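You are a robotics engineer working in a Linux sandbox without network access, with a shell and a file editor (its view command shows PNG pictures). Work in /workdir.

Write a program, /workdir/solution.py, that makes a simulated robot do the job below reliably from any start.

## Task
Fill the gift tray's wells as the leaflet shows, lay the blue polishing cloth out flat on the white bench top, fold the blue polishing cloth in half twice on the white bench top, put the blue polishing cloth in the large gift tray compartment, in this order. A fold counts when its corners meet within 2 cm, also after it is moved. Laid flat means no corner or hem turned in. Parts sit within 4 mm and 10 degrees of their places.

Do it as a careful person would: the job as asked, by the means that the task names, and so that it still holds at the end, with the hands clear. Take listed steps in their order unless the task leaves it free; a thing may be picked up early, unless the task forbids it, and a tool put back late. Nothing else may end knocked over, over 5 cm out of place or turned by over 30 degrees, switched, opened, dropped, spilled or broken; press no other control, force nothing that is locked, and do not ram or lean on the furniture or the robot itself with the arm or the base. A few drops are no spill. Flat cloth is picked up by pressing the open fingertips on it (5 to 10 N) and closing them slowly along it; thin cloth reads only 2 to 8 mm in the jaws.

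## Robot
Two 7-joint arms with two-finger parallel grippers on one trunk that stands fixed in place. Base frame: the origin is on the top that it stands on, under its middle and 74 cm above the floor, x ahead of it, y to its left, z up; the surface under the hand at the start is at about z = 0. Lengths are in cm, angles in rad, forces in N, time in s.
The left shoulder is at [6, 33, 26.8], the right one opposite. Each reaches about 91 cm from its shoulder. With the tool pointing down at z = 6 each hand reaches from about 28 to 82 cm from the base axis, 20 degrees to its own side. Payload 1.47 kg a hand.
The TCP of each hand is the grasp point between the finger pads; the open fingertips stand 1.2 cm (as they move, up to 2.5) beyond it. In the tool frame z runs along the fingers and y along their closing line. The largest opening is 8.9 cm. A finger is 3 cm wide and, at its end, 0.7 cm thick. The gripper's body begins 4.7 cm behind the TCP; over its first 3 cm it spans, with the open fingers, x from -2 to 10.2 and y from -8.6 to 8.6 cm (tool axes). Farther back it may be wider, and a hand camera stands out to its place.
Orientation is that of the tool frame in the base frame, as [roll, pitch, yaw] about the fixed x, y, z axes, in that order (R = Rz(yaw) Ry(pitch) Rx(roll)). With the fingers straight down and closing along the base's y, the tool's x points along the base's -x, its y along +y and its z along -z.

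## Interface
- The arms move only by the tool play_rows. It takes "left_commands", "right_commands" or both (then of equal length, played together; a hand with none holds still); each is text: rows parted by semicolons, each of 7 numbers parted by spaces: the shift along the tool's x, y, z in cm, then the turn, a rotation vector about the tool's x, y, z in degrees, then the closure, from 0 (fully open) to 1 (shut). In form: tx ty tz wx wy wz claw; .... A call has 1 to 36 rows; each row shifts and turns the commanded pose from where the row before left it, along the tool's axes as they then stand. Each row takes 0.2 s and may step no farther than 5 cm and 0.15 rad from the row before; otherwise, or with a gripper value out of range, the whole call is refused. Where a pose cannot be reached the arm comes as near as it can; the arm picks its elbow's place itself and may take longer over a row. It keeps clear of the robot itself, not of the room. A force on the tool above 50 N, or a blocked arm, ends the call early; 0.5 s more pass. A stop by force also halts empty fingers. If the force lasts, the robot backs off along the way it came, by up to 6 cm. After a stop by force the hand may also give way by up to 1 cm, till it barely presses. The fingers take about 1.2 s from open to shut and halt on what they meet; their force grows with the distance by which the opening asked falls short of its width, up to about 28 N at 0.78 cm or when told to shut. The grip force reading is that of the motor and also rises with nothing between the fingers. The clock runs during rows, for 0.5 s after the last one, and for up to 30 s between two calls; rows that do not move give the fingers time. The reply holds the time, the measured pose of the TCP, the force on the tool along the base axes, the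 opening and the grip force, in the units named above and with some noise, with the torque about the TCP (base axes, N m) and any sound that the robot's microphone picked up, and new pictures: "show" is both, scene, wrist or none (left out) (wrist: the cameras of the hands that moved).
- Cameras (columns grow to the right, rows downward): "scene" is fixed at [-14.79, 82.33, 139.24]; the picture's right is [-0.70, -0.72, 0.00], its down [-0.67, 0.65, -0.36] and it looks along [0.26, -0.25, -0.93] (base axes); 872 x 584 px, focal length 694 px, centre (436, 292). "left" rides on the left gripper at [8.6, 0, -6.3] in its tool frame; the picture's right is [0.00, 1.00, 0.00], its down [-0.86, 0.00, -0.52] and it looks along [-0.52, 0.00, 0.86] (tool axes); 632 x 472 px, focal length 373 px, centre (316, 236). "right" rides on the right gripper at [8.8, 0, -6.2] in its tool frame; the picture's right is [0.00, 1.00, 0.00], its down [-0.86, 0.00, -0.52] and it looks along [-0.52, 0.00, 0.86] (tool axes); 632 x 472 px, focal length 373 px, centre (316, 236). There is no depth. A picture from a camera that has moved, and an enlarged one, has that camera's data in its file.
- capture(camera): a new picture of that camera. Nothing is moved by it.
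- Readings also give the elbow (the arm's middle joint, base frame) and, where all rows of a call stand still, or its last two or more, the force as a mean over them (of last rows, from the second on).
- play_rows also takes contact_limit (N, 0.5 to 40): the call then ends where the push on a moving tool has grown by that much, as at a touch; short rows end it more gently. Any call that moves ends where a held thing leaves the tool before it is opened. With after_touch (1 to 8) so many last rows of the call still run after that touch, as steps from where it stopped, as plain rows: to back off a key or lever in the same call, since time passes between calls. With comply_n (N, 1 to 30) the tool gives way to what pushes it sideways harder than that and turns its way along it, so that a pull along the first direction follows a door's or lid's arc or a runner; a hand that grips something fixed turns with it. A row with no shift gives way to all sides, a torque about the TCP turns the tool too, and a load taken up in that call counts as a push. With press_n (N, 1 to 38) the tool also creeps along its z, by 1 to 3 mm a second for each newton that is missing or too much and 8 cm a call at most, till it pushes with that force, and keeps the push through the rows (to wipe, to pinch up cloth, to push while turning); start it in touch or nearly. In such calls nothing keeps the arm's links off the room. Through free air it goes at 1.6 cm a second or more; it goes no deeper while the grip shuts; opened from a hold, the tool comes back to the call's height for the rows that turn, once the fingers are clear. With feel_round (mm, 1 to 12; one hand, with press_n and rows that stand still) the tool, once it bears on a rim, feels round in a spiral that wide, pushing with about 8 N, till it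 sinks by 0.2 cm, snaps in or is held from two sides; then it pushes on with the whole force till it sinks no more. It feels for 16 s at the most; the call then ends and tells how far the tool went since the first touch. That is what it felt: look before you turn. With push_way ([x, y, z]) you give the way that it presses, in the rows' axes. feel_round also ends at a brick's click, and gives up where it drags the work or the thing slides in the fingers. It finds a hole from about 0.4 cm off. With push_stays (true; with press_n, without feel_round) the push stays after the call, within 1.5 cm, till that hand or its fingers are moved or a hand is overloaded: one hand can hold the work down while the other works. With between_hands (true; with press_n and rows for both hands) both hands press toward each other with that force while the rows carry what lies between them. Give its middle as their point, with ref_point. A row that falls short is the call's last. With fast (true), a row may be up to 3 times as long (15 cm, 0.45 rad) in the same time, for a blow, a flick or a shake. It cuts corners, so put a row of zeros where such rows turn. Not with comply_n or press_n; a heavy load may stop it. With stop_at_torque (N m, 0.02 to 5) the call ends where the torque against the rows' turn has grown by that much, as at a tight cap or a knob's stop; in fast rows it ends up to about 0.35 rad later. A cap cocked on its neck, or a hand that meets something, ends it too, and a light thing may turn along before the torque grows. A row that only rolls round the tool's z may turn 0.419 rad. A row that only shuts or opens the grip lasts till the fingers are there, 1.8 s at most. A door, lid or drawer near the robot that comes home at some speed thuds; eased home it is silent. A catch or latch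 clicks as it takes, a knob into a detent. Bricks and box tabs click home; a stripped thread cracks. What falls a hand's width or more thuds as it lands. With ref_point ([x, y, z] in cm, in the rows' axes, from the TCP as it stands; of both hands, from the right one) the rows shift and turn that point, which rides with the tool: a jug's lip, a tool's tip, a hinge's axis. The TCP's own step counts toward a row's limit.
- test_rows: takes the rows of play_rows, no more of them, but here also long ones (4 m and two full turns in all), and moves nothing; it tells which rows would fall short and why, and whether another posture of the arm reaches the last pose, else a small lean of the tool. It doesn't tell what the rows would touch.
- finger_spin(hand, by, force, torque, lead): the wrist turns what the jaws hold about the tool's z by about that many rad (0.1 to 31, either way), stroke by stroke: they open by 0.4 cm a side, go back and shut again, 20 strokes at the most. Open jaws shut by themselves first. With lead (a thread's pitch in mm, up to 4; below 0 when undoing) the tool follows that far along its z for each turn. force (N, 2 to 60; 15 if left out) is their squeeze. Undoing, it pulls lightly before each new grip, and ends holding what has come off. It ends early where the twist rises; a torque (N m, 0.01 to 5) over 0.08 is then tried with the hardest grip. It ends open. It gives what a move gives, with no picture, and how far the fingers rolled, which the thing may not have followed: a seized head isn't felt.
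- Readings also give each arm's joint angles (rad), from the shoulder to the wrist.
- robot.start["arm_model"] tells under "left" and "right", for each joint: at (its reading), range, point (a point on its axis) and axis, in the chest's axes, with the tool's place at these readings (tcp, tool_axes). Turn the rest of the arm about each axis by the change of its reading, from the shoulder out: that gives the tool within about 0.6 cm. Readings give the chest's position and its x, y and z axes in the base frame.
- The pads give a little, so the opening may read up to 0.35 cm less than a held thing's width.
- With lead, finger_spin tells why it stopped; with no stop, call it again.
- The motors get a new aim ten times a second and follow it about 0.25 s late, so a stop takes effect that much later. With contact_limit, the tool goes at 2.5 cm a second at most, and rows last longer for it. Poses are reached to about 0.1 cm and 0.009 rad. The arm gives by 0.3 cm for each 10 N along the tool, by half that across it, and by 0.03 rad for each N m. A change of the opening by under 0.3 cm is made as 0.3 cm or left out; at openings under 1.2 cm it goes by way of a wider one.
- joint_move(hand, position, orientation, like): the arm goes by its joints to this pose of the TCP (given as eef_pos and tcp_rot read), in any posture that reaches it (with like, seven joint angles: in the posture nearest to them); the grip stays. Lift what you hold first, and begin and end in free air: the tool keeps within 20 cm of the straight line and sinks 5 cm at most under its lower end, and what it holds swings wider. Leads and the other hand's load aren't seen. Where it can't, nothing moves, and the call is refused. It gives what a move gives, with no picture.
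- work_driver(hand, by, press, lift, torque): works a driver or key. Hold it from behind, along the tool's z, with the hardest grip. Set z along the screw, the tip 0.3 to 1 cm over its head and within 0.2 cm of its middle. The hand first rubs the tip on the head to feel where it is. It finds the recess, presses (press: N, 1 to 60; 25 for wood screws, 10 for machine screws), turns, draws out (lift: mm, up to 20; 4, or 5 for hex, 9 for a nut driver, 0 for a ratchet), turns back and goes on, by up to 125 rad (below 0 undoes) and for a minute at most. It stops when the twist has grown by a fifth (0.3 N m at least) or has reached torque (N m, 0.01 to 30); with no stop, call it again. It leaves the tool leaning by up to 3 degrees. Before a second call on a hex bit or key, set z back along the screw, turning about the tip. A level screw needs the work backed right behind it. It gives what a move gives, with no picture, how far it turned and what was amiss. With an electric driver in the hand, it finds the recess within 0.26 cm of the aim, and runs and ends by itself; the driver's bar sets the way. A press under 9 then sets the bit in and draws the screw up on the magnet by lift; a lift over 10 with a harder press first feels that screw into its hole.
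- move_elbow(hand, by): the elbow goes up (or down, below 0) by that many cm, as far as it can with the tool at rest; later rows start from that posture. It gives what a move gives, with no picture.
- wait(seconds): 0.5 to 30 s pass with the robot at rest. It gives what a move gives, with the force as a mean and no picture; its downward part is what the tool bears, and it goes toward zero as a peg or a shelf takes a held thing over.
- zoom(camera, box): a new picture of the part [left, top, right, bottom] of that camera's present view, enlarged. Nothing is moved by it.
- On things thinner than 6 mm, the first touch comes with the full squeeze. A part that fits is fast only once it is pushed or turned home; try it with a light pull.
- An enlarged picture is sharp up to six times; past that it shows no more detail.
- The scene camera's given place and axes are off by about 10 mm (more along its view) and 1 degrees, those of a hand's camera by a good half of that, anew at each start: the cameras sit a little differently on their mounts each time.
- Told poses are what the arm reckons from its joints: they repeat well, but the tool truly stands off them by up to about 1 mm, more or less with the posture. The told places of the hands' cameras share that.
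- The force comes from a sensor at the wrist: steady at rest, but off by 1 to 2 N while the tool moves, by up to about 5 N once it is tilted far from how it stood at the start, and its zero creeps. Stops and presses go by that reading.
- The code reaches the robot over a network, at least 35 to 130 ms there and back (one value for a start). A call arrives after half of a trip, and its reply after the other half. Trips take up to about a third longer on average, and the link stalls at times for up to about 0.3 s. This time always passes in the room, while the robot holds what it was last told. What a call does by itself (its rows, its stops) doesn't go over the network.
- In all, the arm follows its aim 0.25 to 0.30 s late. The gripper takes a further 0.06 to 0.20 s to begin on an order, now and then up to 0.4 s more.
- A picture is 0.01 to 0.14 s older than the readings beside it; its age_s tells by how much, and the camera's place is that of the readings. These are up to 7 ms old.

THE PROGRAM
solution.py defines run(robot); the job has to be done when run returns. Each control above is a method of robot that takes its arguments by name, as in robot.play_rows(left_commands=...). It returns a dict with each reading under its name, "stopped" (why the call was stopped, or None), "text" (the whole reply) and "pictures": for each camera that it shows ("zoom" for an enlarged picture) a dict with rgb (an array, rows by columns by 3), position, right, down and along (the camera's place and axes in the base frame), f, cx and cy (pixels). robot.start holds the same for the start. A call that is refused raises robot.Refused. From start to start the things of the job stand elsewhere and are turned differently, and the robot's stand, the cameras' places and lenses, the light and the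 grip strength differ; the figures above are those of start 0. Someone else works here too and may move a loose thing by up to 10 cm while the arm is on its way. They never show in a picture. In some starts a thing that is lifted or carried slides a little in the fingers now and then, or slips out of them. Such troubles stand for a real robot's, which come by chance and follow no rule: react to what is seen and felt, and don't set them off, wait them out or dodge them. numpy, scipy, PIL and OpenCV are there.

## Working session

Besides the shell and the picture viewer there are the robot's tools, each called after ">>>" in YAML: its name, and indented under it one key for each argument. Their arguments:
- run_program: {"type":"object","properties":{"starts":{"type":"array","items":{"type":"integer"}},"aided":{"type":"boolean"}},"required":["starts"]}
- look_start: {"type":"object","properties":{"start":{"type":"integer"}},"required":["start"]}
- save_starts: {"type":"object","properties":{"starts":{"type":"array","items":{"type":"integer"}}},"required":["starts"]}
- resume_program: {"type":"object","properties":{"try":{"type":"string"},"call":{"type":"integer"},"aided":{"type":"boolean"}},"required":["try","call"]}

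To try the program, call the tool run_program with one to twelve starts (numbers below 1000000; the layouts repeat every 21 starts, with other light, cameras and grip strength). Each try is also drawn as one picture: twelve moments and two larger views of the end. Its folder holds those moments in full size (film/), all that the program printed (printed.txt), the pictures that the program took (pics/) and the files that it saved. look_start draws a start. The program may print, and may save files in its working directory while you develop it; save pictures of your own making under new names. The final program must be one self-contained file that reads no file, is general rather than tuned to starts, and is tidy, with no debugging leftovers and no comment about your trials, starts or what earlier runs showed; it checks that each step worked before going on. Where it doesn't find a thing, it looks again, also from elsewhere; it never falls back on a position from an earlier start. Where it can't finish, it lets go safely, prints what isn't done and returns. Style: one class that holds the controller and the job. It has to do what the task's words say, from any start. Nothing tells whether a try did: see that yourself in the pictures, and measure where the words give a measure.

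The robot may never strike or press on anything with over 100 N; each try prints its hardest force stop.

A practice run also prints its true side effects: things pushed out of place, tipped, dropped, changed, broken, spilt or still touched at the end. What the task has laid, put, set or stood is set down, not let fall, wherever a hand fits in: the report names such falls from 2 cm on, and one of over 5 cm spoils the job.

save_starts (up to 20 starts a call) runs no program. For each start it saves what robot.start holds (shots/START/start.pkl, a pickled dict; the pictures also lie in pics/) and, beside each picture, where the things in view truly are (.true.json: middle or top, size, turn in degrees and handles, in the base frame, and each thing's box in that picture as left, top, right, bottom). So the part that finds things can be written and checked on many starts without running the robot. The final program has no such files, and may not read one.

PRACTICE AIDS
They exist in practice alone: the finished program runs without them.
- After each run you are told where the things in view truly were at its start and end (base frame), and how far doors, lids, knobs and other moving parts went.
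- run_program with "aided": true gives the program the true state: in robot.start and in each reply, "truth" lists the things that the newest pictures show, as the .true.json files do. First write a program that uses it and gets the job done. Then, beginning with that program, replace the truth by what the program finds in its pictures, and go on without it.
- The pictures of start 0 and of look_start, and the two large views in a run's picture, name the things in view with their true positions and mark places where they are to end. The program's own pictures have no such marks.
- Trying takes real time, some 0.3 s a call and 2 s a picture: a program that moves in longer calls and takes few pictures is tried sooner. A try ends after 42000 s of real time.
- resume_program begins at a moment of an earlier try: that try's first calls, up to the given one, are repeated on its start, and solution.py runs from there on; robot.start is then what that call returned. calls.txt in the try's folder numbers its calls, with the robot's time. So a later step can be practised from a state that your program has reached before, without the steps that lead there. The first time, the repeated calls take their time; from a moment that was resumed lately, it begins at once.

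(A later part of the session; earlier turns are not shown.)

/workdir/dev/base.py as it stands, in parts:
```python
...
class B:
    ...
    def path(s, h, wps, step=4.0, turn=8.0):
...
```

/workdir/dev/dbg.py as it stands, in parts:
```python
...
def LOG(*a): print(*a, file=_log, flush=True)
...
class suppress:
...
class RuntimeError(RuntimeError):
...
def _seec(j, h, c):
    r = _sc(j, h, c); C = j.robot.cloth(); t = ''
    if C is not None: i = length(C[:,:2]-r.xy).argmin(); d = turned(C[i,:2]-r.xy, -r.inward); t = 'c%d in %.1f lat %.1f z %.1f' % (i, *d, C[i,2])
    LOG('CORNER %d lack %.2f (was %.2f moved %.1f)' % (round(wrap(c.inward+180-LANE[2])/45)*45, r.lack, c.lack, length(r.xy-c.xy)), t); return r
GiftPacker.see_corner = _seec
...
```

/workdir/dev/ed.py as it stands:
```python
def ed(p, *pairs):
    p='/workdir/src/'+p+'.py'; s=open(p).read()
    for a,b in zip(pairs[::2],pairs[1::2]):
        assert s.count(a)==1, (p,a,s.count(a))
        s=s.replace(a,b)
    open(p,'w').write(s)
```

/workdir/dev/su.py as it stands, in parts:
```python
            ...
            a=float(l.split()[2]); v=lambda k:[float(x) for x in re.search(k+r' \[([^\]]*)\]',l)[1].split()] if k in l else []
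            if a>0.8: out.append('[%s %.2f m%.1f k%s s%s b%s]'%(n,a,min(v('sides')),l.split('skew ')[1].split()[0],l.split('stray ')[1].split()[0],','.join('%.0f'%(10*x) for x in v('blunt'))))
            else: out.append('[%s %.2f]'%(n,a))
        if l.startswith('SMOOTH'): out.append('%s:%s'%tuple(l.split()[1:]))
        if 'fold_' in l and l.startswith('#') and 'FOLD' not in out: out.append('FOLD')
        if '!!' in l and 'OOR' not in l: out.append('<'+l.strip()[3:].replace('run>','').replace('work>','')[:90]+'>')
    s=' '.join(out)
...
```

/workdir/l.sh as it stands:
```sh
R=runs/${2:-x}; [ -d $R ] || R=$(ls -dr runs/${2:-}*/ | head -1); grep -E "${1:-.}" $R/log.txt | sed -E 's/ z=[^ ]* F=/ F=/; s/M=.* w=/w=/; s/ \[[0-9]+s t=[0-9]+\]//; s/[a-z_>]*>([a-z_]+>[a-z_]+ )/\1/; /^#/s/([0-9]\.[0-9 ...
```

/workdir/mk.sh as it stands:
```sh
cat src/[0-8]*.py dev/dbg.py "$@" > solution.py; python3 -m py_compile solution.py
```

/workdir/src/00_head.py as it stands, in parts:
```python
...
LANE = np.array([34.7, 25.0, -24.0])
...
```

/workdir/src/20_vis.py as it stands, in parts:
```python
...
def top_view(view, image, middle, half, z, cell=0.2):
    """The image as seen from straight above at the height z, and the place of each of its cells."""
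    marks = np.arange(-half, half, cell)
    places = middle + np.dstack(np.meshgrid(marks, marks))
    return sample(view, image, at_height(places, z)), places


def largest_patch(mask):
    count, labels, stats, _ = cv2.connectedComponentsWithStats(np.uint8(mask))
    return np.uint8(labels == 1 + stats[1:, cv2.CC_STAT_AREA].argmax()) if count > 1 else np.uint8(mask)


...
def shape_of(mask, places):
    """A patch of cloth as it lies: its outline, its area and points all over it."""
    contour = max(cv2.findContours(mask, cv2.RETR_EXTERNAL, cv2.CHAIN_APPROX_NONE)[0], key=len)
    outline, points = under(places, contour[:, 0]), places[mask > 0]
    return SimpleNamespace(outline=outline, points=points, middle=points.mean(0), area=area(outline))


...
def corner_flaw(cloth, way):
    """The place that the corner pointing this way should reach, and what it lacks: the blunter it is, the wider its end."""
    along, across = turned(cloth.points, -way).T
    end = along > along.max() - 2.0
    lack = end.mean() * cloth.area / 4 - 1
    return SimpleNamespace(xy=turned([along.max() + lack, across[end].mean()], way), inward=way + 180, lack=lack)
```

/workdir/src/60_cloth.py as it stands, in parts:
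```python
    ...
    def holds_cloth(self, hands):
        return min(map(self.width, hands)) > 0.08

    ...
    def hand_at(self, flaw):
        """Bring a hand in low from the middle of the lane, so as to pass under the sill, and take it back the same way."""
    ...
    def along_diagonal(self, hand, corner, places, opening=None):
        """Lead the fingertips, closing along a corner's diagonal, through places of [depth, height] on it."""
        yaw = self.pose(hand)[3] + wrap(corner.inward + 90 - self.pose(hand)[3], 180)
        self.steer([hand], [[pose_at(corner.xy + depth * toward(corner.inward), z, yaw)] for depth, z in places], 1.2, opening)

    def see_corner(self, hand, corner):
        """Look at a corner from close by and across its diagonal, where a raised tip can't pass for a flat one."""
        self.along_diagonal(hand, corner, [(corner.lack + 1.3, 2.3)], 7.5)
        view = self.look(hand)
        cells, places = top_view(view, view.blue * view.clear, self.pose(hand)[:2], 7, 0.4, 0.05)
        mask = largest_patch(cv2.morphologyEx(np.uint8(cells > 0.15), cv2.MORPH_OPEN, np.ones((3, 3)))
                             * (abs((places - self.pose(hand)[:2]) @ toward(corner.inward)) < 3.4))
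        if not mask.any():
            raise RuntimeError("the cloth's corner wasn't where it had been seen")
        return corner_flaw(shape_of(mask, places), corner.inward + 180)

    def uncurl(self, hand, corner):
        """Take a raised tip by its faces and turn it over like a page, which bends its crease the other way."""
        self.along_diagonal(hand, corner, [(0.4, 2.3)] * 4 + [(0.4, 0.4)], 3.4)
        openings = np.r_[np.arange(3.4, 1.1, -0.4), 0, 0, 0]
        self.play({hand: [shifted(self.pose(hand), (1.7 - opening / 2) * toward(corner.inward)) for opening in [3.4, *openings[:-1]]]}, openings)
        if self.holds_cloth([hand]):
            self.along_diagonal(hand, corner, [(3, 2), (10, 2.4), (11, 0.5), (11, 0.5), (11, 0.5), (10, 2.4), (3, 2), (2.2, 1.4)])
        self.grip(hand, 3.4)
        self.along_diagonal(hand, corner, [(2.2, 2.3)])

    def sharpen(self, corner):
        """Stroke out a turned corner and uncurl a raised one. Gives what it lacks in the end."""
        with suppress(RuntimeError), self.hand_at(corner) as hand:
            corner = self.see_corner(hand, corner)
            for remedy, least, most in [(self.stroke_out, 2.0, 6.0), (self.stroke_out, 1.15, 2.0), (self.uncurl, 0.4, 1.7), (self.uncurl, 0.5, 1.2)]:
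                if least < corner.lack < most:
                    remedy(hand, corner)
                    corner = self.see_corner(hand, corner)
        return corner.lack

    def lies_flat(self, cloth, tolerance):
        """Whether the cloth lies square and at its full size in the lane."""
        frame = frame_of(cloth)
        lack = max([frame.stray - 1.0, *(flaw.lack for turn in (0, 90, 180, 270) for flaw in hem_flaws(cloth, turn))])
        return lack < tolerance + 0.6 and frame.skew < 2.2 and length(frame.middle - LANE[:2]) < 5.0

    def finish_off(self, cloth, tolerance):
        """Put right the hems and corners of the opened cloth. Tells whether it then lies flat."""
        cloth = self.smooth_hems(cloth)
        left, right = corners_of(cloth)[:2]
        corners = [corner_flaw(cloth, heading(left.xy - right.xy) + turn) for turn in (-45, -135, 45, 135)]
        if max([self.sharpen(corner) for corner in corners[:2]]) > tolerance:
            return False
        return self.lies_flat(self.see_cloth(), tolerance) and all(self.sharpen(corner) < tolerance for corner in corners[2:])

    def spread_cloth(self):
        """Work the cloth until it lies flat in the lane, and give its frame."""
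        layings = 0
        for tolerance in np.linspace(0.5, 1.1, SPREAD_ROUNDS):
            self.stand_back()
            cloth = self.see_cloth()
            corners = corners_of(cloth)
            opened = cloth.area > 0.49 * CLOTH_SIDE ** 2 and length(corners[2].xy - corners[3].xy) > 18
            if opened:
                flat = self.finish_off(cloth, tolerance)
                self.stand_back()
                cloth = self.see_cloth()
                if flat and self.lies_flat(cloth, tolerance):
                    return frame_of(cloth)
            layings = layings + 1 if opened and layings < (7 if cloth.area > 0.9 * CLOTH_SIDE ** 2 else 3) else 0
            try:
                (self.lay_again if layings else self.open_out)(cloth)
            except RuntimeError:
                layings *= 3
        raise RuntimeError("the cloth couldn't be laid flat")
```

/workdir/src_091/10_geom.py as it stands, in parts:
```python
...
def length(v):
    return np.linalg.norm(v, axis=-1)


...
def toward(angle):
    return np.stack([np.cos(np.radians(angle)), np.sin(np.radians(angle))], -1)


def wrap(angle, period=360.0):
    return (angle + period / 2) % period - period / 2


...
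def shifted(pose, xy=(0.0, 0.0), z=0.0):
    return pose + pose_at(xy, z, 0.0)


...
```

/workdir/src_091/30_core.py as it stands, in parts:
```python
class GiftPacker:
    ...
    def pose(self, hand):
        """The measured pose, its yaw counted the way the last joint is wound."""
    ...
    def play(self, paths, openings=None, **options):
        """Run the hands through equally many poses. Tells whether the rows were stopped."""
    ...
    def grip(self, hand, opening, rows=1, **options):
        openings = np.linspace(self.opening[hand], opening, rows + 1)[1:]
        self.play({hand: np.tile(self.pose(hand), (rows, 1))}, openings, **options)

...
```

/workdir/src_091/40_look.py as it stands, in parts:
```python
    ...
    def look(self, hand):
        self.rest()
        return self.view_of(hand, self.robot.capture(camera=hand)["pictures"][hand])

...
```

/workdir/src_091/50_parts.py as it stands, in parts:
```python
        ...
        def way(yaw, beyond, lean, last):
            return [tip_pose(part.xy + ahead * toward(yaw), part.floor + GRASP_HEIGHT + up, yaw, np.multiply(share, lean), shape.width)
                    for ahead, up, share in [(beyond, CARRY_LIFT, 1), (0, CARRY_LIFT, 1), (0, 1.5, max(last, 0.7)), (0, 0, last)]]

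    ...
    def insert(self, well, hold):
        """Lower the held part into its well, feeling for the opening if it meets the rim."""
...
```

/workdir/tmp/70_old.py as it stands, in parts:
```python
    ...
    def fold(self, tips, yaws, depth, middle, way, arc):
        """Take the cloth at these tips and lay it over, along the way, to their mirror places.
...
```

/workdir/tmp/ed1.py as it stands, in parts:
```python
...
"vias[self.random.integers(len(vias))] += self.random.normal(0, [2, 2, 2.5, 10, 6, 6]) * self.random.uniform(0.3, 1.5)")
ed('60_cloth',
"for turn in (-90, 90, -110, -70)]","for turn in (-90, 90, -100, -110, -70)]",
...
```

```bash
cd /workdir && python3 - <<'E'
import sys,re; sys.path.insert(0,'dev')
from ed import ed
s=open('src/60_cloth.py').read()
i=s.index('    def see_corner'); k=s.index('    def lies_flat')
s=s[:i]+'''    def see_corner(self, hand, corner):
        """Look at a corner from close by: across its tip for what it lacks, and from farther in for the tip's height."""
        seen = []
        for depth in (3.0, 0.4):
            self.along_diagonal(hand, corner, [(corner.lack + depth, 2.3)] * 2, 7.5)
            view = self.look(hand)
            cells, places = top_view(view, view.blue * view.clear, self.pose(hand)[:2], 7, 0.0, 0.05)
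            mask = largest_patch(cv2.morphologyEx(np.uint8(cells > 0.15), cv2.MORPH_OPEN, np.ones((3, 3))))
            if not mask.any():
                raise RuntimeError("the cloth's corner wasn't where it had been seen")
            seen.append(corner_flaw(shape_of(mask, places), corner.inward + 180))
        parallax = np.diff([tip.xy @ toward(tip.inward) + tip.lack for tip in seen])[0]
        seen[1].height = view.origin[2] * parallax / (parallax + 2.6)
        return seen[1]

    def uncurl(self, hand, corner):
        """Take a raised tip by its faces and turn it over like a page, which bends its crease the other way."""
        self.along_diagonal(hand, corner, [(0.3, 2.3)] * 4 + [(0.3, 0.6)], 3.4)
        openings = np.r_[np.arange(3.4, 1.1, -0.4), 0, 0, 0]
        self.play({hand: [shifted(self.pose(hand), (1.7 - opening / 2) * toward(corner.inward)) for opening in [3.4, *openings[:-1]]]}, openings)
        if self.holds_cloth([hand]):
            self.along_diagonal(hand, corner, [(3, 2), (10, 2.4), *[(11, 0.5)] * 3, (10, 2.4), (3, 2), (2.2, 1.6)])
        self.grip(hand, 3.4)
        self.along_diagonal(hand, corner, [(2.2, 2.3)])

    def sharpen(self, corner):
        """Stroke out a turned corner and uncurl a raised one. Gives what it lacks in the end."""
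        with suppress(RuntimeError), self.hand_at(corner) as hand:
            corner = self.see_corner(hand, corner)
            for _ in range(5):
                before = corner.lack
                if before > 0.45:
                    (self.uncurl if corner.height > 1.1 and corner.lack < 1.4 else self.stroke_out)(hand, corner)
                    corner = self.see_corner(hand, corner)
                if corner.lack > before - 0.1:
                    break
        return corner.lack

    def lies_low(self, corner, tolerance):
        """Whether a corner is neither turned in nor raised, so that it won't catch on the bench in the fold."""
        with suppress(RuntimeError), self.hand_at(corner) as hand:
            corner = self.see_corner(hand, corner)
            return max(corner.lack, corner.height - 0.15) < tolerance
        return False

'''+s[k:]
open('src/60_cloth.py','w').write(s)
ed('60_cloth','all(self.sharpen(corner) < tolerance for corner in corners[2:])','all([self.lies_low(corner, tolerance) for corner in corners[2:]])','np.linspace(0.5, 1.1,','np.linspace(0.55, 1.1,')
s=open('dev/dbg.py').read()
s=s.replace("LOG('CORNER %d lack %.2f (was %.2f moved %.1f)' % (round(wrap(c.inward+180-LANE[2])/45)*45, r.lack, c.lack, length(r.xy-c.xy)), t)","LOG('CORNER %d lack %.2f h %.1f' % (round(wrap(c.inward+180-LANE[2])/45)*45, r.lack, r.height), t)")
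open('dev/dbg.py','w').write(s)
s=open('dev/su.py').read()
s=s.replace("        if 'fold_' in l and","        if l.startswith('UNCURL'): out.append('U')\n        if l.startswith('CORNER'): w=l.split(); out.append('%s(%.1f,%s%s)'%({'45':'FL','-45':'FR','135':'NL','-135':'NR'}.get(w[1],w[1]),float(w[3]),w[5],'|%s %s,%s'%(w[6],w[8],w[12]) if len(w)>6 else ''))\n        if 'fold_' in l and")
s=s.replace("if '!!' in l and 'OOR' not in l:","if '!!' in l and 'OOR' not in l and '!! stopped in row' not in l:").replace("[:90]+'>')",".replace('RAISE ','').replace('no room for the','NR').replace('>best_way','').replace('spread_cloth>','').replace('; the commanded pose is now the measured one','')[:80]+'>')")
s=s.replace(" b%s]'%(n,a,min(v('sides')),l.split('skew ')[1].split()[0],l.split('stray ')[1].split()[0],','.join('%.0f'%(10*x) for x in v('blunt'))))","]'%(n,a,min(v('sides')),l.split('skew ')[1].split()[0],l.split('stray ')[1].split()[0]))")
open('dev/su.py','w').write(s)
E
sh l.sh '^#4(1[5-9]|2)|!!' 091_start45 | tail -22 | cut -c1-140;  sh l.sh '^#(29[0-9]|3[0-2][0-9]) .*slide |FRAME|CLOTH' 091_start48 | tail -22 | cut -c1-140; python3 dev/cf.py '091_start4[89]' '0:19' 260 see_folded 6
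```

```text
 !! left hand OOR: row 1
#415 see_cloth>go_home l [ 31.9 58.0 24.0 -134.9 -0.0 0.0] F=[-0.6 0. 0.2] w=4.47
#416 travel>move l [ 32.0 21.8 43.9 -114.1 -8.9 -19.1] F=[-0.4 0.2 0.2] w=8.88
#418 cap left spread_cloth>open_out>take_trailing_corner>see_cloth>look_from>look
#419 travel>move l [ 31.9 57.9 23.9 -134.9 -0.1 -0.1] F=[-0.6 0.1 0.4] w=8.88
#420 travel>move l [ 32.3 25.1 8.4 -96.6 0.0 -0.0] F=[-0.6 0.1 0.2] w=4.56
#421 bite>touch_down l [ 32.1 25.0 3.2 -96.6 0.0 -0.0] F=[-0.8 0.1 0.3] w=4.56
#422 bite>touch_down l [ 32.2 25.0 2.5 -96.6 -0.0 0.0] F=[-1.3 -0.3 2.7] w=4.56
#423 bite>pinch l [ 34.5 24.7 2.6 -96.6 -0.2 0.2] F=[-1.8 0.4 6.5] w=0.24
#424 hang>steer l [ 23.9 40.3 31.0 -113.7 12.4 27.4] F=[-1. -0.1 0.1] w=0.24
#424 hang>steer r [ 16.1 22.6 31.2 155.8 -12.1 -27.1] F=[-0.1 1.1 -0.5] w=0.24
#425 lay_by_hem>hang l [ 25.3 43.5 31.0 -113.7 12.4 27.5] F=[-1.1 -0.4 0.1] w=0.24
#425 lay_by_hem>hang r [ 14.7 19.4 31.2 155.9 -12.1 -27.2 ] F=[ 0.2 1.8 -0.5] w=0.24
#426 lay_by_hem>steer l [ 48.8 30.5 4.5 -69.9 -6.2 1.0] F=[-0.8 -0.1 0.5] w=0.24
#426 lay_by_hem>steer r [ 40.2 10.8 4.4 155.9 0.0 -0.3] F=[ 0.4 0.4 -0.3] w=0.24
#427 lay_by_hem>lay_edge l [ 48.8 30.5 4.5 -69.9 -6.2 1.0] F=[-0.6 0. 0.2] w=4.05
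#427 lay_by_hem>lay_edge r [ 40.2 10.8 4.4 155.9 0.0 -0.3] F=[0.2 0.2 0.1] w=3.99
#428 lay_edge>steer l [ 47.7 30.0 4.4 -71.8 1.2 0.9] F=[-0.7 0.2 -0.2] w=4.05
#428 lay_edge>steer r [ 40.6 12.1 4.4 155.4 -4.4 -2.6] F=[-0.1 0.4 0.1] w=4.05
 !! RAISE no room for the right hand open_out>lay_by_hem>lay_edge>stroke>best_way
#429 travel>move r [ 26.9 -4.0 25.9 -120.3 -0.2 -0.3 ] F=[-0.1 0.1 0.2] w=4.05
 !! RAISE no clear way for the left hand spread_cloth>stand_back>go_home>travel>route
CLOTH [[26.6, 13.0, 0.3], [39.4, 38.3, 0.1], [49.7, 34.0, 0.9], [38.2, 8.6, 2.3]] open 0.43 top 11.4
CLOTH [[34.1, 9.4, 0.1], [45.2, 35.3, 0.9], [45.6, 35.5, 1.5], [33.8, 10.8, 2.6]] open 0.47 top 3.2
CLOTH [[34.0, 9.5, 0.1], [45.4, 35.4, 0.9], [45.8, 35.5, 1.5], [33.6, 10.9, 2.6]] open 0.51 top 2.6
FRAME area 0.51 mid [33.47 25.57] h -115 sides [14.5 29.42 14.26 29.13] skew 0.1 stray 0.6 blunt [0.5 0.51 0.36 0.32]
CLOTH [[36.0, 46.9, 0.1], [8.1, 54.1, 0.9], [7.6, 54.2, 1.5], [34.4, 46.3, 2.7]] open 0.5 top 2.7
FRAME area 0.50 mid [20.17 44.48] h -16 sides [14.83 27.81 13.9 30.03] skew 0.3 stray 1.1 blunt [1.04 0.19 0.16 1.12]
CLOTH [[22.7, 53.4, 0.1], [-6.2, 52.8, 0.8], [-6.8, 52.6, 1.4], [21.3, 52.3, 2.7]] open 0.51 top 2.7
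FRAME area 0.51 mid [ 8.09 46.52] h 0 sides [14.89 28.61 13.83 29.93] skew 0.3 stray 0.8 blunt [0.84 0.06 0.11 0.78]
CLOTH [[21.8, 53.6, 0.1], [-7.1, 52.8, 0.3], [-7.8, 52.8, 0.7], [20.5, 52.6, 2.7]] open 0.51 top 2.7
FRAME area 0.50 mid [ 7.52 46.61] h 1 sides [14.76 28.3 14.01 29.54] skew 0.1 stray 0.9 blunt [0.89 0.17 0.26 0.37]
CLOTH [[21.8, 53.6, 0.1], [21.4, 53.2, 1.9], [22.1, 53.6, 1.8], [21.3, 53.5, 1.7]] open 0.25 top 3.2
CLOTH [[21.8, 53.6, 0.1], [21.5, 53.5, 0.6], [22.3, 53.7, 0.3], [21.6, 54.0, 0.5]] open 0.27 top 2.3
CLOTH [[21.8, 53.7, 0.1], [21.6, 53.9, 0.6], [22.2, 53.7, 0.3], [21.6, 54.0, 0.5]] open 0.26 top 2.3
FRAME area 0.26 mid [15.32 46.7 ] h 1 sides [14.44 14.85 14.57 14.31] skew 0.5 stray 0.7 blunt [0.61 0.25 0.07 0.21]
#307 slide_to_edge>slide l [ -0.4 47.6 2.8 -90.0 -0.2 24.6] F=[ 2.2 -1.5 8.6] w=4.91
#308 slide_to_edge>slide l [ -0.4 47.3 4.0 -89.8 0.0 24.9] F=[ 0. -1.6 0. ] w=4.81
CLOTH [[6.8, 53.4, 0.1], [6.6, 53.6, 0.6], [7.2, 53.4, 0.2], [6.6, 53.8, 0.4]] open 0.26 top 2.2
CLOTH [[6.8, 53.4, 0.1], [6.6, 53.6, 0.6], [7.2, 53.4, 0.2], [6.6, 53.8, 0.4]] open 0.26 top 2.2
CLOTH [[6.8, 53.4, 0.1], [6.6, 53.6, 0.6], [7.2, 53.4, 0.2], [6.6, 53.8, 0.4]] open 0.26 top 2.2
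CLOTH [[6.8, 53.4, 0.1], [6.6, 53.6, 0.6], [7.2, 53.4, 0.2], [6.6, 53.8, 0.4]] open 0.26 top 2.2
FRAME area 0.24 mid [ 0.04 47.17] h -11 sides [15.84 15.77 11.06 14.71] skew 3.5 stray 2.2 blunt [0.5 1.62 0.16 0.44]
 frame = self.see_folded(round(CLOTH_SIDE / size), 0, (places[-1][0] + size / 2 - 4, y))
```

View /workdir/tmp/a.png

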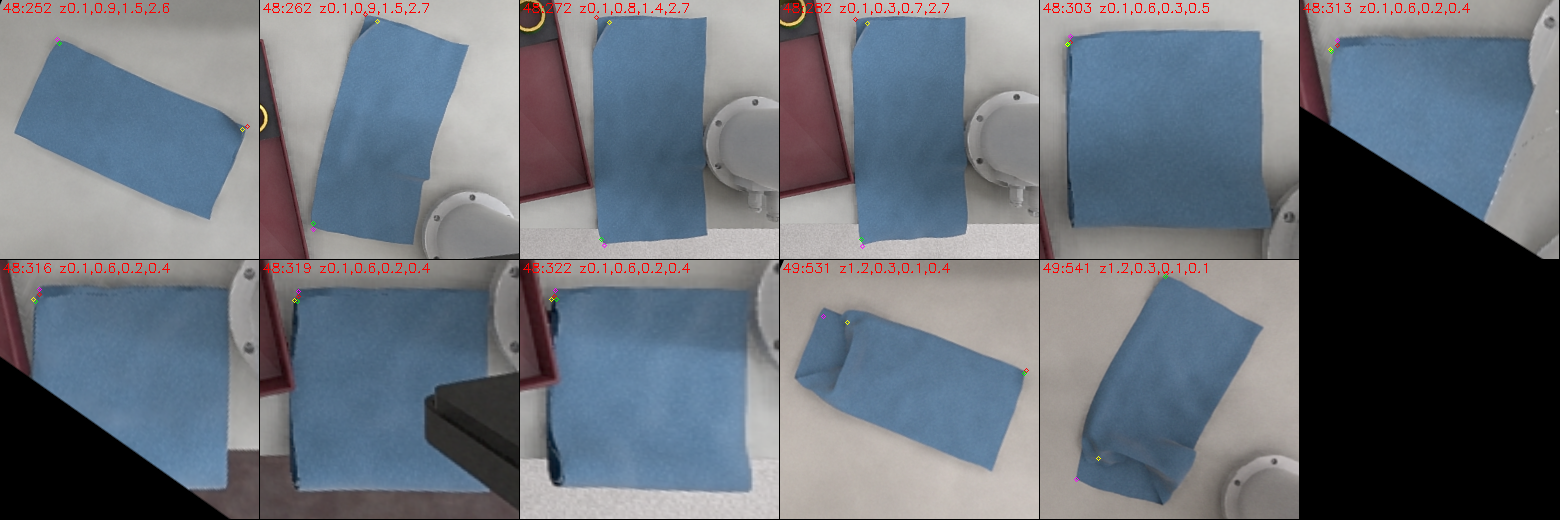

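```bash
cd /workdir; ls; wc -l src/*.py; cat mk.sh; cat src/00_head.py src/10_geom.py
```

```text
__pycache__
dev
l.sh
mk.sh
montage.py
pics
runs
s.sh
shots
solution.py
src
src_077
src_078
src_091
start0
tab.py
tmp
v.sh
   72 src/00_head.py
  120 src/10_geom.py
  267 src/20_vis.py
  196 src/30_core.py
   87 src/40_look.py
  212 src/50_parts.py
  326 src/60_cloth.py
  109 src/70_fold.py
   42 src/80_job.py
 1431 total
cat src/[0-8]*.py dev/dbg.py "$@" > solution.py; python3 -m py_compile solution.py
"""Pack a gift set: seat six parts in the tray, then spread, fold and stow the cloth.

Lengths are in cm and angles in degrees. A hand pose is the vector
[x, y, z, yaw, lean_x, lean_y]: yaw is the heading that the hand's camera looks along,
and lean is the way and the angle by which the wrist leans from upright.
"""
from contextlib import contextmanager, suppress
from types import SimpleNamespace

import cv2
import numpy as np
from scipy.optimize import least_squares
from scipy.spatial.transform import Rotation

STEPS = ["filling the wells", "laying the cloth out flat", "folding it twice", "putting it in the large compartment"]

# The robot.
LEFT, RIGHT = "left", "right"
OTHER = {LEFT: RIGHT, RIGHT: LEFT}
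SHOULDER = {LEFT: np.array([6.0, 33.0, 26.8]), RIGHT: np.array([6.0, -33.0, 26.8])}
LINKS = np.array([[0, 0, 0], [0, 0, 0], [0, 0, 29.3], [5.25, 0, 0], [-7.75, 0, 34.26], [0, 0, 0], [-7.6, 0, 9.7], [0, 0, 14.98]])
JOINT_SENSE = {LEFT: np.array([-1, 1, -1, 1, -1, 1, -1]), RIGHT: np.ones(7)}
JOINT_RANGE = np.array([[-3.0, -2.0, -3.0, 0.6, -3.0, -1.6, -2.9], [3.0, 2.0, 3.0, 3.15, 3.0, 3.0, 2.9]])
ARM_SPHERES = [  # link, centre in that link's frame, radius
    [3, 0, -2, 0, 7.5], [3, -7.75, -2, 1.3, 6.0], [3, -7.75, 0, 8.3, 5.2], [3, -7.75, 0, 12, 5.0],
    [4, 0, 0, -19, 5.0], [4, 0, -1, -16, 4.8], [4, 0, -2, -13, 4.8], [4, 0, -3.5, -10, 4.7], [4, 0, -5, -7, 4.6],
    [4, 0, -5, -3.5, 4.6], [4, 0, -5, 0, 4.6], [5, 0, 0, 0, 4.8], [5, -3.8, 0, 0, 4.6],
    [7, 0, 0, -27, 4.4], [7, 0, 0, -23.5, 4.4], [7, 0, 0, -20, 4.4], [7, 0, 0, -16, 4.4],
    [7, 0, -2, -11, 4.0], [7, 0, 2, -11, 4.0], [7, 5.5, 0, -10, 1.5], [7, 8.7, 0, -6.3, 2.3], [7, 10, 0, -8.4, 2.4]]
OPEN = 8.9

# The fixed room: walls and the window sill that overhangs the bench.
BACK_WALL_X, SIDE_WALL_Y, FRONT_EDGE_X = 63.6, 103.0, -4.4
SILL = np.array([[42.0, -200.0, 36.3], [70.0, 29.7, 39.6]])

# The leaflet's dark drawings, as [leftward, up its slope] from the middle of its foot.
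LEAFLET_SLOPE = np.array([0.454, 0.0, 0.891])
LEAFLET_DRAWINGS = np.array([[[11.5, 12.9], [4.4, 11.0], [8.5, 1.5], [15.8, 4.0]],
                             [[-6.8, 11.7], [-13.1, 11.7], [-13.1, 1.3], [-6.8, 1.3]],
                             [[14.3, 24.2], [8.7, 22.8], [12.2, 14.6], [17.8, 16.2]]])

# The tray, in its own frame: x points from the large compartment to the wells.
TRAY_HALF, TRAY_RIM, FOAM_TOP, TRAY_FLOOR = np.array([16.25, 10.0]), 2.2, 1.52, 0.45
COMPARTMENT = np.array([-6.25, 0.0])

# The leaflet's plan in the order of its steps: the part, its well's middle and half its width.
WELLS = [SimpleNamespace(kind=kind, xy=np.array(xy), half=half) for kind, xy, half in [
    ("brooch", (12.7, -6.4), 1.87), ("phial", (12.7, 0.0), 1.37), ("pot", (12.7, 6.4), 2.1),
    ("thimble", (6.6, 0.0), 1.04), ("ring", (6.6, 6.4), 2.1), ("ring", (6.6, -6.4), 2.1)]]

# Each part's size, and the [z, radius] outlines of its coloured piece and of the rest, where that may bound the colour.
PARTS = {kind: SimpleNamespace(width=width, height=height, profile=profile, rest=rest) for kind, width, height, profile, rest in [
    ("brooch", 3.6, 2.5, [[2.38, 1.2], [2.53, 1.11]], None),
    ("phial", 2.6, 5.2, [[0.0, 1.05], [3.2, 1.27]], [[3.82, 0.92], [5.1, 0.95]]),
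    ("pot", 4.0, 3.1, [[2.0, 1.87], [2.58, 1.95]], None),
    ("thimble", 2.0, 2.7, [[-0.2, 0.84], [2.3, 0.82]], None),
    ("ring", 4.0, 2.8, [[2.52, 2.01], [2.6, 2.01]], [[0.05, 2.0], [2.6, 2.01]])]}
GRASP_HEIGHT, CARRY_LIFT = 1.2, 4.6

# Where the hands wait and look from, and how far aside they go to look again.
HOME = {LEFT: np.array([32.0, 58.0, 24.0, -135.0, 0.0, 0.0]), RIGHT: np.array([27.0, -4.0, 26.0, -120.0, 0.0, 0.0])}
PARKED = np.array([30.0, -30.0, 24.0, -150.0, 0.0, 0.0])
SURVEY_POSES = [[22, 70, 32, 0, -22, 0], [32, 52, 34, -90, 0, -18], [20, 83, 34, -90, 0, -18]]
NUDGES = [(0.0, 0.0), (-5.0, -9.0), (6.0, -3.0)]

# The cloth is worked in the lane: the strip of bench, as [x, y, heading], that both hands reach.
CLOTH_SIDE, OVERHANG = 28.7, 3.0
SPREAD_ROUNDS, CLOTH_TRIES = 16, 5
LANE = np.array([34.7, 25.0, -24.0])
SIDE = {LEFT: 1, RIGHT: -1}
LOOKOUTS = {LEFT: [[32, 22, 44, -114, -9, -19], [41, 38, 44, -114, -7, -15], [24, 62, 40, -90, 0, -16], [8, 72, 40, -90, 0, 0]],
            RIGHT: [[29, 23, 28, -90, 0, -10], [29, 12, 26, -255, 0, 0]]}


def unit(v):
    v = np.asarray(v, float)
    return v / np.maximum(np.linalg.norm(v, axis=-1, keepdims=True), 1e-9)


def length(v):
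    return np.linalg.norm(v, axis=-1)


def heading(v):
    v = np.asarray(v, float)
    return np.degrees(np.arctan2(v[..., 1], v[..., 0]))


def toward(angle):
    return np.stack([np.cos(np.radians(angle)), np.sin(np.radians(angle))], -1)


def wrap(angle, period=360.0):
    return (angle + period / 2) % period - period / 2


def turned(points, angle):
    return np.asarray(points, float) @ np.array([toward(angle), toward(angle + 90)])


def pose_at(xy, z, yaw, lean=(0.0, 0.0)):
    return np.array([xy[0], xy[1], z, yaw, lean[0], lean[1]], float)


def raised(pose, z):
    return pose_at(pose, z, pose[3], pose[4:])


def axes_of(poses):
    """The tool's axes (as columns) for one pose or an array of them."""
    poses = np.asarray(poses, float)
    zero = np.zeros_like(poses[..., 0])
    lean = Rotation.from_rotvec(np.stack([-poses[..., 5], poses[..., 4], zero], -1), degrees=True)
    spin = Rotation.from_rotvec(np.stack([zero, zero, poses[..., 3]], -1), degrees=True)
    return (lean * spin).as_matrix() * [-1.0, 1.0, -1.0]


def pose_of(position, axes):
    up = -axes[:, 2]
    lean = unit(up[:2]) * np.degrees(np.arctan2(length(up[:2]), up[2]))
    spin = axes_of(pose_at(position, 0, 0, lean)).T @ axes
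    return pose_at(position, position[2], -heading(spin[:, 0]), lean)


def fingertip(width):
    """How far the fingertips stand beyond the TCP at this opening."""
    return np.sqrt(5.5 ** 2 - (width / 2 - 0.8) ** 2) - 2.94


def tip_pose(xy, z, yaw, lean=(0.0, 0.0), width=0.2):
    """The pose that has the middle of the fingertips at this place."""
    pose = pose_at(xy, z, yaw, lean)
    pose[:3] -= fingertip(width) * axes_of(pose)[:, 2]
    return pose


def shifted(pose, xy=(0.0, 0.0), z=0.0):
    return pose + pose_at(xy, z, 0.0)


def box_distance(points, low, high):
    """Signed distance to an axis-parallel box."""
    beyond = np.maximum(np.asarray(low) - points, points - np.asarray(high))
    return length(np.maximum(beyond, 0)) + np.minimum(beyond.max(-1), 0)


def link_frames(hand, joints):
    """The origin and the axes of each link and, last, of the tool."""
    origin, frame = SHOULDER[hand], np.eye(3)
    origins, frames = [], []
    for index, (offset, angle) in enumerate(zip(LINKS, np.r_[joints * JOINT_SENSE[hand], np.pi])):
        c, s = np.cos(angle), np.sin(angle)
        origin = origin + frame @ offset
        frame = frame @ ([[c, 0, s], [0, 1, 0], [-s, 0, c]] if index in (1, 3, 5) else [[c, -s, 0], [s, c, 0], [0, 0, 1]])
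        origins.append(origin)
        frames.append(frame)
    return np.array(origins), np.array(frames)


def sweep(hand, joints, poses, width, load):
    """Foresee the arm on its way through the poses, turning its joints as little as it can.

    Gives the spheres that cover it at each pose, and how much room its joints have left.
    """
    tip, half = fingertip(width), width / 2
    spheres = ARM_SPHERES + load
    for side in (-1, 1):
        spheres += [[7, x, side * (half + 0.3), tip - 0.5, 0.5] for x in (-1.1, 0, 1.1)]
        spheres += [[7, x, side * (half + 0.5), tip - 2.2, 0.8] for x in (-0.8, 0.8)]
        spheres += [[7, 0, side * (half + 0.9), tip - 4.4, 1.6], [7, 0, side * (half + 2.2), tip - 7, 2.0]]
    spheres = np.array(spheres) * [1, 1, JOINT_SENSE[hand][0], 1, 1]
    link = spheres[:, 0].astype(int)
    joints = np.array(joints)
    origins, frames = link_frames(hand, joints)
    centres, room = [], []
    for pose, axes in zip(poses, axes_of(poses)):
        for _ in range(4):
            hinges = frames[range(7), :, [2, 1, 2, 1, 2, 1, 2]] * JOINT_SENSE[hand][:, None]
            jacobian = np.c_[np.cross(hinges, origins[7] - origins[:7]), 20 * hinges].T
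            error = np.r_[pose[:3] - origins[7], 10 * np.cross(frames[7].T, axes.T).sum(0)]
            joints += jacobian.T @ np.linalg.solve(jacobian @ jacobian.T + 0.5 * np.eye(6), error)
            origins, frames = link_frames(hand, joints)
            short = length(pose[:3] - origins[7])
            if short < 0.2:
                break
        centres.append(origins[link] + np.einsum("nij,nj->ni", frames[link], spheres[:, 1:4]))
        room.append(-short if short > 0.5 else 12 * min(*(joints - JOINT_RANGE[0]), *(JOINT_RANGE[1] - joints)))
    return SimpleNamespace(centres=np.array(centres), radii=spheres[:, 4], room=np.array(room), joints=joints)


def in_lane(along, across=0.0):
    return LANE[:2] + turned([along, across], LANE[2])
```

```bash
cd /workdir; cat src/30_core.py
```

```text
class GiftPacker:
    """The two-arm controller and the job. A step that can't go on raises RuntimeError."""

    def __init__(self, robot):
        self.robot = robot
        self.now = dict(robot.start)
        self.opening = {hand: self.now[hand + "_width"] for hand in SHOULDER}
        self.mount = {hand: np.zeros(7) for hand in SHOULDER}
        self.load = {hand: [] for hand in SHOULDER}
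        self.white = {}
        self.tray = None
        self.leaflet = None
        self.clutter = {}
        self.loose = []
        self.filled = set()
        self.done = 0
        self.random = np.random.default_rng(0)

    # ------------------------------------------------------------------ motion

    def pose(self, hand):
        """The measured pose, its yaw counted the way the last joint is wound."""
        axes = Rotation.from_euler("xyz", self.now[hand + "_tcp_rot"]).as_matrix()
        pose = pose_of(self.now[hand + "_eef_pos"], axes)
        spin = np.degrees(self.now[hand + "_joint angles"][6]) * (1 if hand == LEFT else -1)
        near = heading(pose[:2] - SHOULDER[hand][:2]) - 180 + spin
        pose[3] = near + wrap(pose[3] - near)
        return pose

    def width(self, hand):
        return self.now[hand + "_width"]

    @staticmethod
    def unwound(hand, pose):
        """The same pose with the yaw that lies within the last joint's range."""
        middle = heading(pose[:2] - SHOULDER[hand][:2]) - 180
        return pose_at(pose, pose[2], middle + wrap(pose[3] - middle), pose[4:])

    @staticmethod
    def steps(waypoints, step=4.0, turn=7.5):
        """Poses along straight legs, the first left out. A waypoint may hold a pose per hand."""
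        poses = []
        for a, b in zip(waypoints, waypoints[1:]):
            change = np.asarray(b) - a
            count = max(1, np.ceil(length(change[..., :3]).max() / step), np.ceil(length(change[..., 3:]).max() / turn))
            poses.extend(np.linspace(a, b, int(count) + 1)[1:])
        return np.array(poses)

    def room_distance(self, points):
        """Distance from points to the furniture, the robot's columns and the things on the bench."""
        flat = points[..., :2]
        gaps = [BACK_WALL_X - points[..., 0], SIDE_WALL_Y - points[..., 1], box_distance(points, *SILL) - 0.5,
                length(flat) - 4.5]
        girth = np.interp(points[..., 2], [2, 4, 7, 15], [6.8, 5.8, 5.8, 7.3])
        gaps += [np.maximum(length(flat - shoulder[:2]) - girth, points[..., 2] - 30) for shoulder in SHOULDER.values()]
        if self.leaflet is not None:
            local = turned(flat - self.leaflet[:2], -self.leaflet[2])
            face = 0.454 * points[..., 2] - 0.891 * local[..., 0]
            beyond = np.stack([face, abs(local[..., 1]) - 21.0, points[..., 2] - 26.5], -1)
            gaps.append(box_distance(beyond, -1e3, 0) - 0.3)
        return np.min(gaps, 0)

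    def clutter_distance(self, points, ignore=()):
        """Distance from points to the tray and to the loose things, each a set of upright cylinders."""
        gaps = [np.full(points.shape[:-1], 99.0)]
        if self.tray is not None and "tray" not in ignore:
            local = np.dstack([turned(points[..., :2] - self.tray[:2], -self.tray[2]), points[..., 2]])
            gaps.append(box_distance(local, [*-TRAY_HALF, -9], [*TRAY_HALF, TRAY_RIM]))
        upright = [(part.kind, part.xy, part.floor) for part in self.loose if "parts" not in ignore]
        upright += [(WELLS[index].kind, self.on_tray(WELLS[index].xy), TRAY_FLOOR) for index in self.filled]
        cylinders = [[*xy, PARTS[kind].width * (0.62 if kind == "brooch" else 0.5), floor + PARTS[kind].height]
                     for kind, xy, floor in upright]
        cylinders += [row for name, rows in self.clutter.items() if name not in ignore for row in rows]
        if cylinders:
            x, y, radius, height = np.transpose(cylinders)
            low = points[..., 2] < height.max() + 8
            near = points[low][:, None]
            distance = np.maximum(length(near[..., :2] - np.c_[x, y]) - radius, near[..., 2] - height)
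            gaps[0][low] = distance.min(1)
        return np.min(gaps, 0)

    def on_tray(self, local):
        return self.tray[:2] + turned(local, self.tray[2])

    def margins(self, paths, width=None, ignore=()):
        """The room that the arms have at each pose of their paths; below zero it can't be taken."""
        arms = {hand: sweep(hand, self.now[hand + "_joint angles"], paths.get(hand, [self.pose(hand)]),
                            width if width and hand in paths else self.width(hand), self.load[hand]) for hand in SHOULDER}
        left, right = arms.values()
        apart = length(left.centres[:, :, None] - right.centres[:, None]) - left.radii[:, None] - right.radii
        gaps = [apart.min((1, 2))]
        for arm in map(arms.get, paths):
            distance = np.minimum(self.room_distance(arm.centres), self.clutter_distance(arm.centres, ignore))
            sill = (box_distance(arm.centres, *SILL) - arm.radii - 0.5).min(1)
            gaps += [arm.room, (distance - arm.radii).min(1), 3 * sill]
        return np.min(gaps, 0)

    def margin(self, ways, width=None, ignore=()):
        """The least room along each hand's waypoints, not counting the way to the first."""
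        waypoints = np.stack(list(ways.values()), 1)
        lead = self.steps([np.array([self.pose(hand) for hand in ways]), waypoints[0]], 8.0, 25.0)
        poses = np.array([*lead, *self.steps(waypoints, 1.5)])
        return self.margins(dict(zip(ways, poses.swapaxes(0, 1))), width, ignore)[len(lead) - 1:].min()

    def play(self, paths, openings=None, **options):
        """Run the hands through equally many poses. Tells whether the rows were stopped."""
        rows = {}
        for hand, poses in paths.items():
            poses = np.vstack([self.pose(hand), poses])
            axes = axes_of(poses)
            shifts = np.einsum("nij,ni->nj", axes[:-1], np.diff(poses[:, :3], axis=0))
            turns = Rotation.from_matrix(axes[:-1].transpose(0, 2, 1) @ axes[1:]).as_rotvec(degrees=True)
            asked = np.broadcast_to(self.opening[hand] if openings is None else openings, len(shifts))
            self.opening[hand] = asked[-1]
            table = np.c_[shifts, turns, np.clip(1 - asked / OPEN, 0, 1)]
            rows[hand + "_commands"] = [" ".join(f"{value:.4f}" for value in row) for row in table]
        for first in range(0, len(shifts), 36):
            commands = {key: ";".join(lines[first:first + 36]) for key, lines in rows.items()}
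            self.now.update(self.robot.play_rows(**commands, **options))
            if self.now["stopped"]:
                return True
        return False

    def follow(self, paths, openings=None):
        """Play paths that should meet nothing, and check that the hands arrived. Cloth may drop off open fingers."""
        while self.play(paths, openings):
            if "left the tool" not in self.now["stopped"] or any(self.load[hand] or self.opening[hand] == 0 for hand in paths):
                raise RuntimeError(self.now["stopped"])
            passed = sum(length(np.array(poses) - self.pose(hand)) for hand, poses in paths.items()).argmin()
            paths = {hand: poses[passed:] for hand, poses in paths.items()}
        for hand, poses in paths.items():
            if length(self.pose(hand)[:3] - poses[-1][:3]) > 1.5:
                raise RuntimeError(f"the {hand} hand fell short of its goal")

    def move(self, hand, *waypoints, step=3.0, opening=None):
        self.follow({hand: self.steps([self.pose(hand), *waypoints], step)}, opening)

    def grip(self, hand, opening, rows=1, **options):
        openings = np.linspace(self.opening[hand], opening, rows + 1)[1:]
        self.play({hand: np.tile(self.pose(hand), (rows, 1))}, openings, **options)

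    def rest(self, seconds=0.5):
        self.now.update(self.robot.wait(seconds=seconds))

    def route(self, hand, goal, width, ignore=()):
        """Waypoints through free air: the plainest way if it is clear, else one bent until it is."""
        start, base = self.pose(hand), SHOULDER[hand][:2]

        def rated(vias):
            margins = self.margins({hand: self.steps([start, start, *vias, goal], 1.5)}, width, ignore)
            ramp = 0.12 * np.arange(len(margins)) - 0.4
            wanted = np.minimum(1.2, np.minimum(margins[0] + ramp, max(margins[-1], 0.3) + ramp[::-1]))
            return SimpleNamespace(vias=vias, lack=(np.maximum(wanted - margins, 0) ** 2).sum(),
                                   passable=margins.min() > min(-0.3, margins[0] - 0.2, max(margins[-1], -0.7) - 0.1))

        bearing = (heading(start[:2] - base) + heading(goal[:2] - base)) / 2
        hub = base + 29.0 * toward(bearing) if hand == LEFT else [28.0, (start[1] + goal[1]) / 2]
        aside = turned(unit(goal[:2] - start[:2]), 90)
        plain = [[]] + [[shifted((start + goal) / 2, by * aside)] for by in (5, -5, 10, -10)]
        for z in sorted({max(start[2], goal[2], floor) for floor in (0.0, 14.0, 22.0, 30.0)}):
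            plain += [[raised(start, z), raised(goal, z)],
                      [raised(start, z), pose_at(hub, z, (start[3] + goal[3]) / 2), raised(goal, z)]]
        plain += [[raised(start, max(start[2], 12)), pose_at(hub, 18, (start[3] + goal[3]) / 2), raised(goal, max(goal[2], 12))]]
        best = None
        for option in map(rated, plain):
            if best is None or option.lack < best.lack:
                best = option
            if best.lack < 0.05:
                break
        for _ in range(400):
            if best.lack < 0.05:
                break
            vias = np.array(best.vias) if len(best.vias) else np.linspace(start, goal, 5)[1:-1]
            vias[self.random.integers(len(vias))] += self.random.normal(0, [2, 2, 2.5, 10, 6, 6]) * self.random.uniform(0.3, 1.5)
            vias[:, 2] = np.maximum(vias[:, 2], min(start[2], goal[2]))
            best = min(best, rated(vias), key=lambda option: option.lack)
        if not best.passable:
            raise RuntimeError(f"no clear way for the {hand} hand")
        return [*best.vias, goal]

    def travel(self, hand, goal, opening=None, ignore=(), step=4.5):
        way = self.route(hand, goal, self.width(hand) if opening is None else opening, ignore)
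        self.move(hand, *way, step=step, opening=opening)

    def go_home(self, hand):
        """Go to the waiting place and there undo the twist that the upper arm has gathered."""
        home = HOME[hand]
        if length(self.pose(hand) - home) > 1.5:
            self.travel(hand, home)
        if abs(self.now[hand + "_joint angles"][2]) > 0.2:
            joints = [np.radians(heading(home[:2] - SHOULDER[hand][:2])) * JOINT_SENSE[hand][0], -0.3, 0.0, 2.3, 0.0, 1.1, 0.0]
            self.now.update(self.robot.joint_move(
                hand=hand, position=home[:3].tolist(), orientation=Rotation.from_matrix(axes_of(home)).as_euler("xyz").tolist(),
                like=sweep(hand, joints, np.tile(home, (3, 1)), OPEN, []).joints.tolist()))
```

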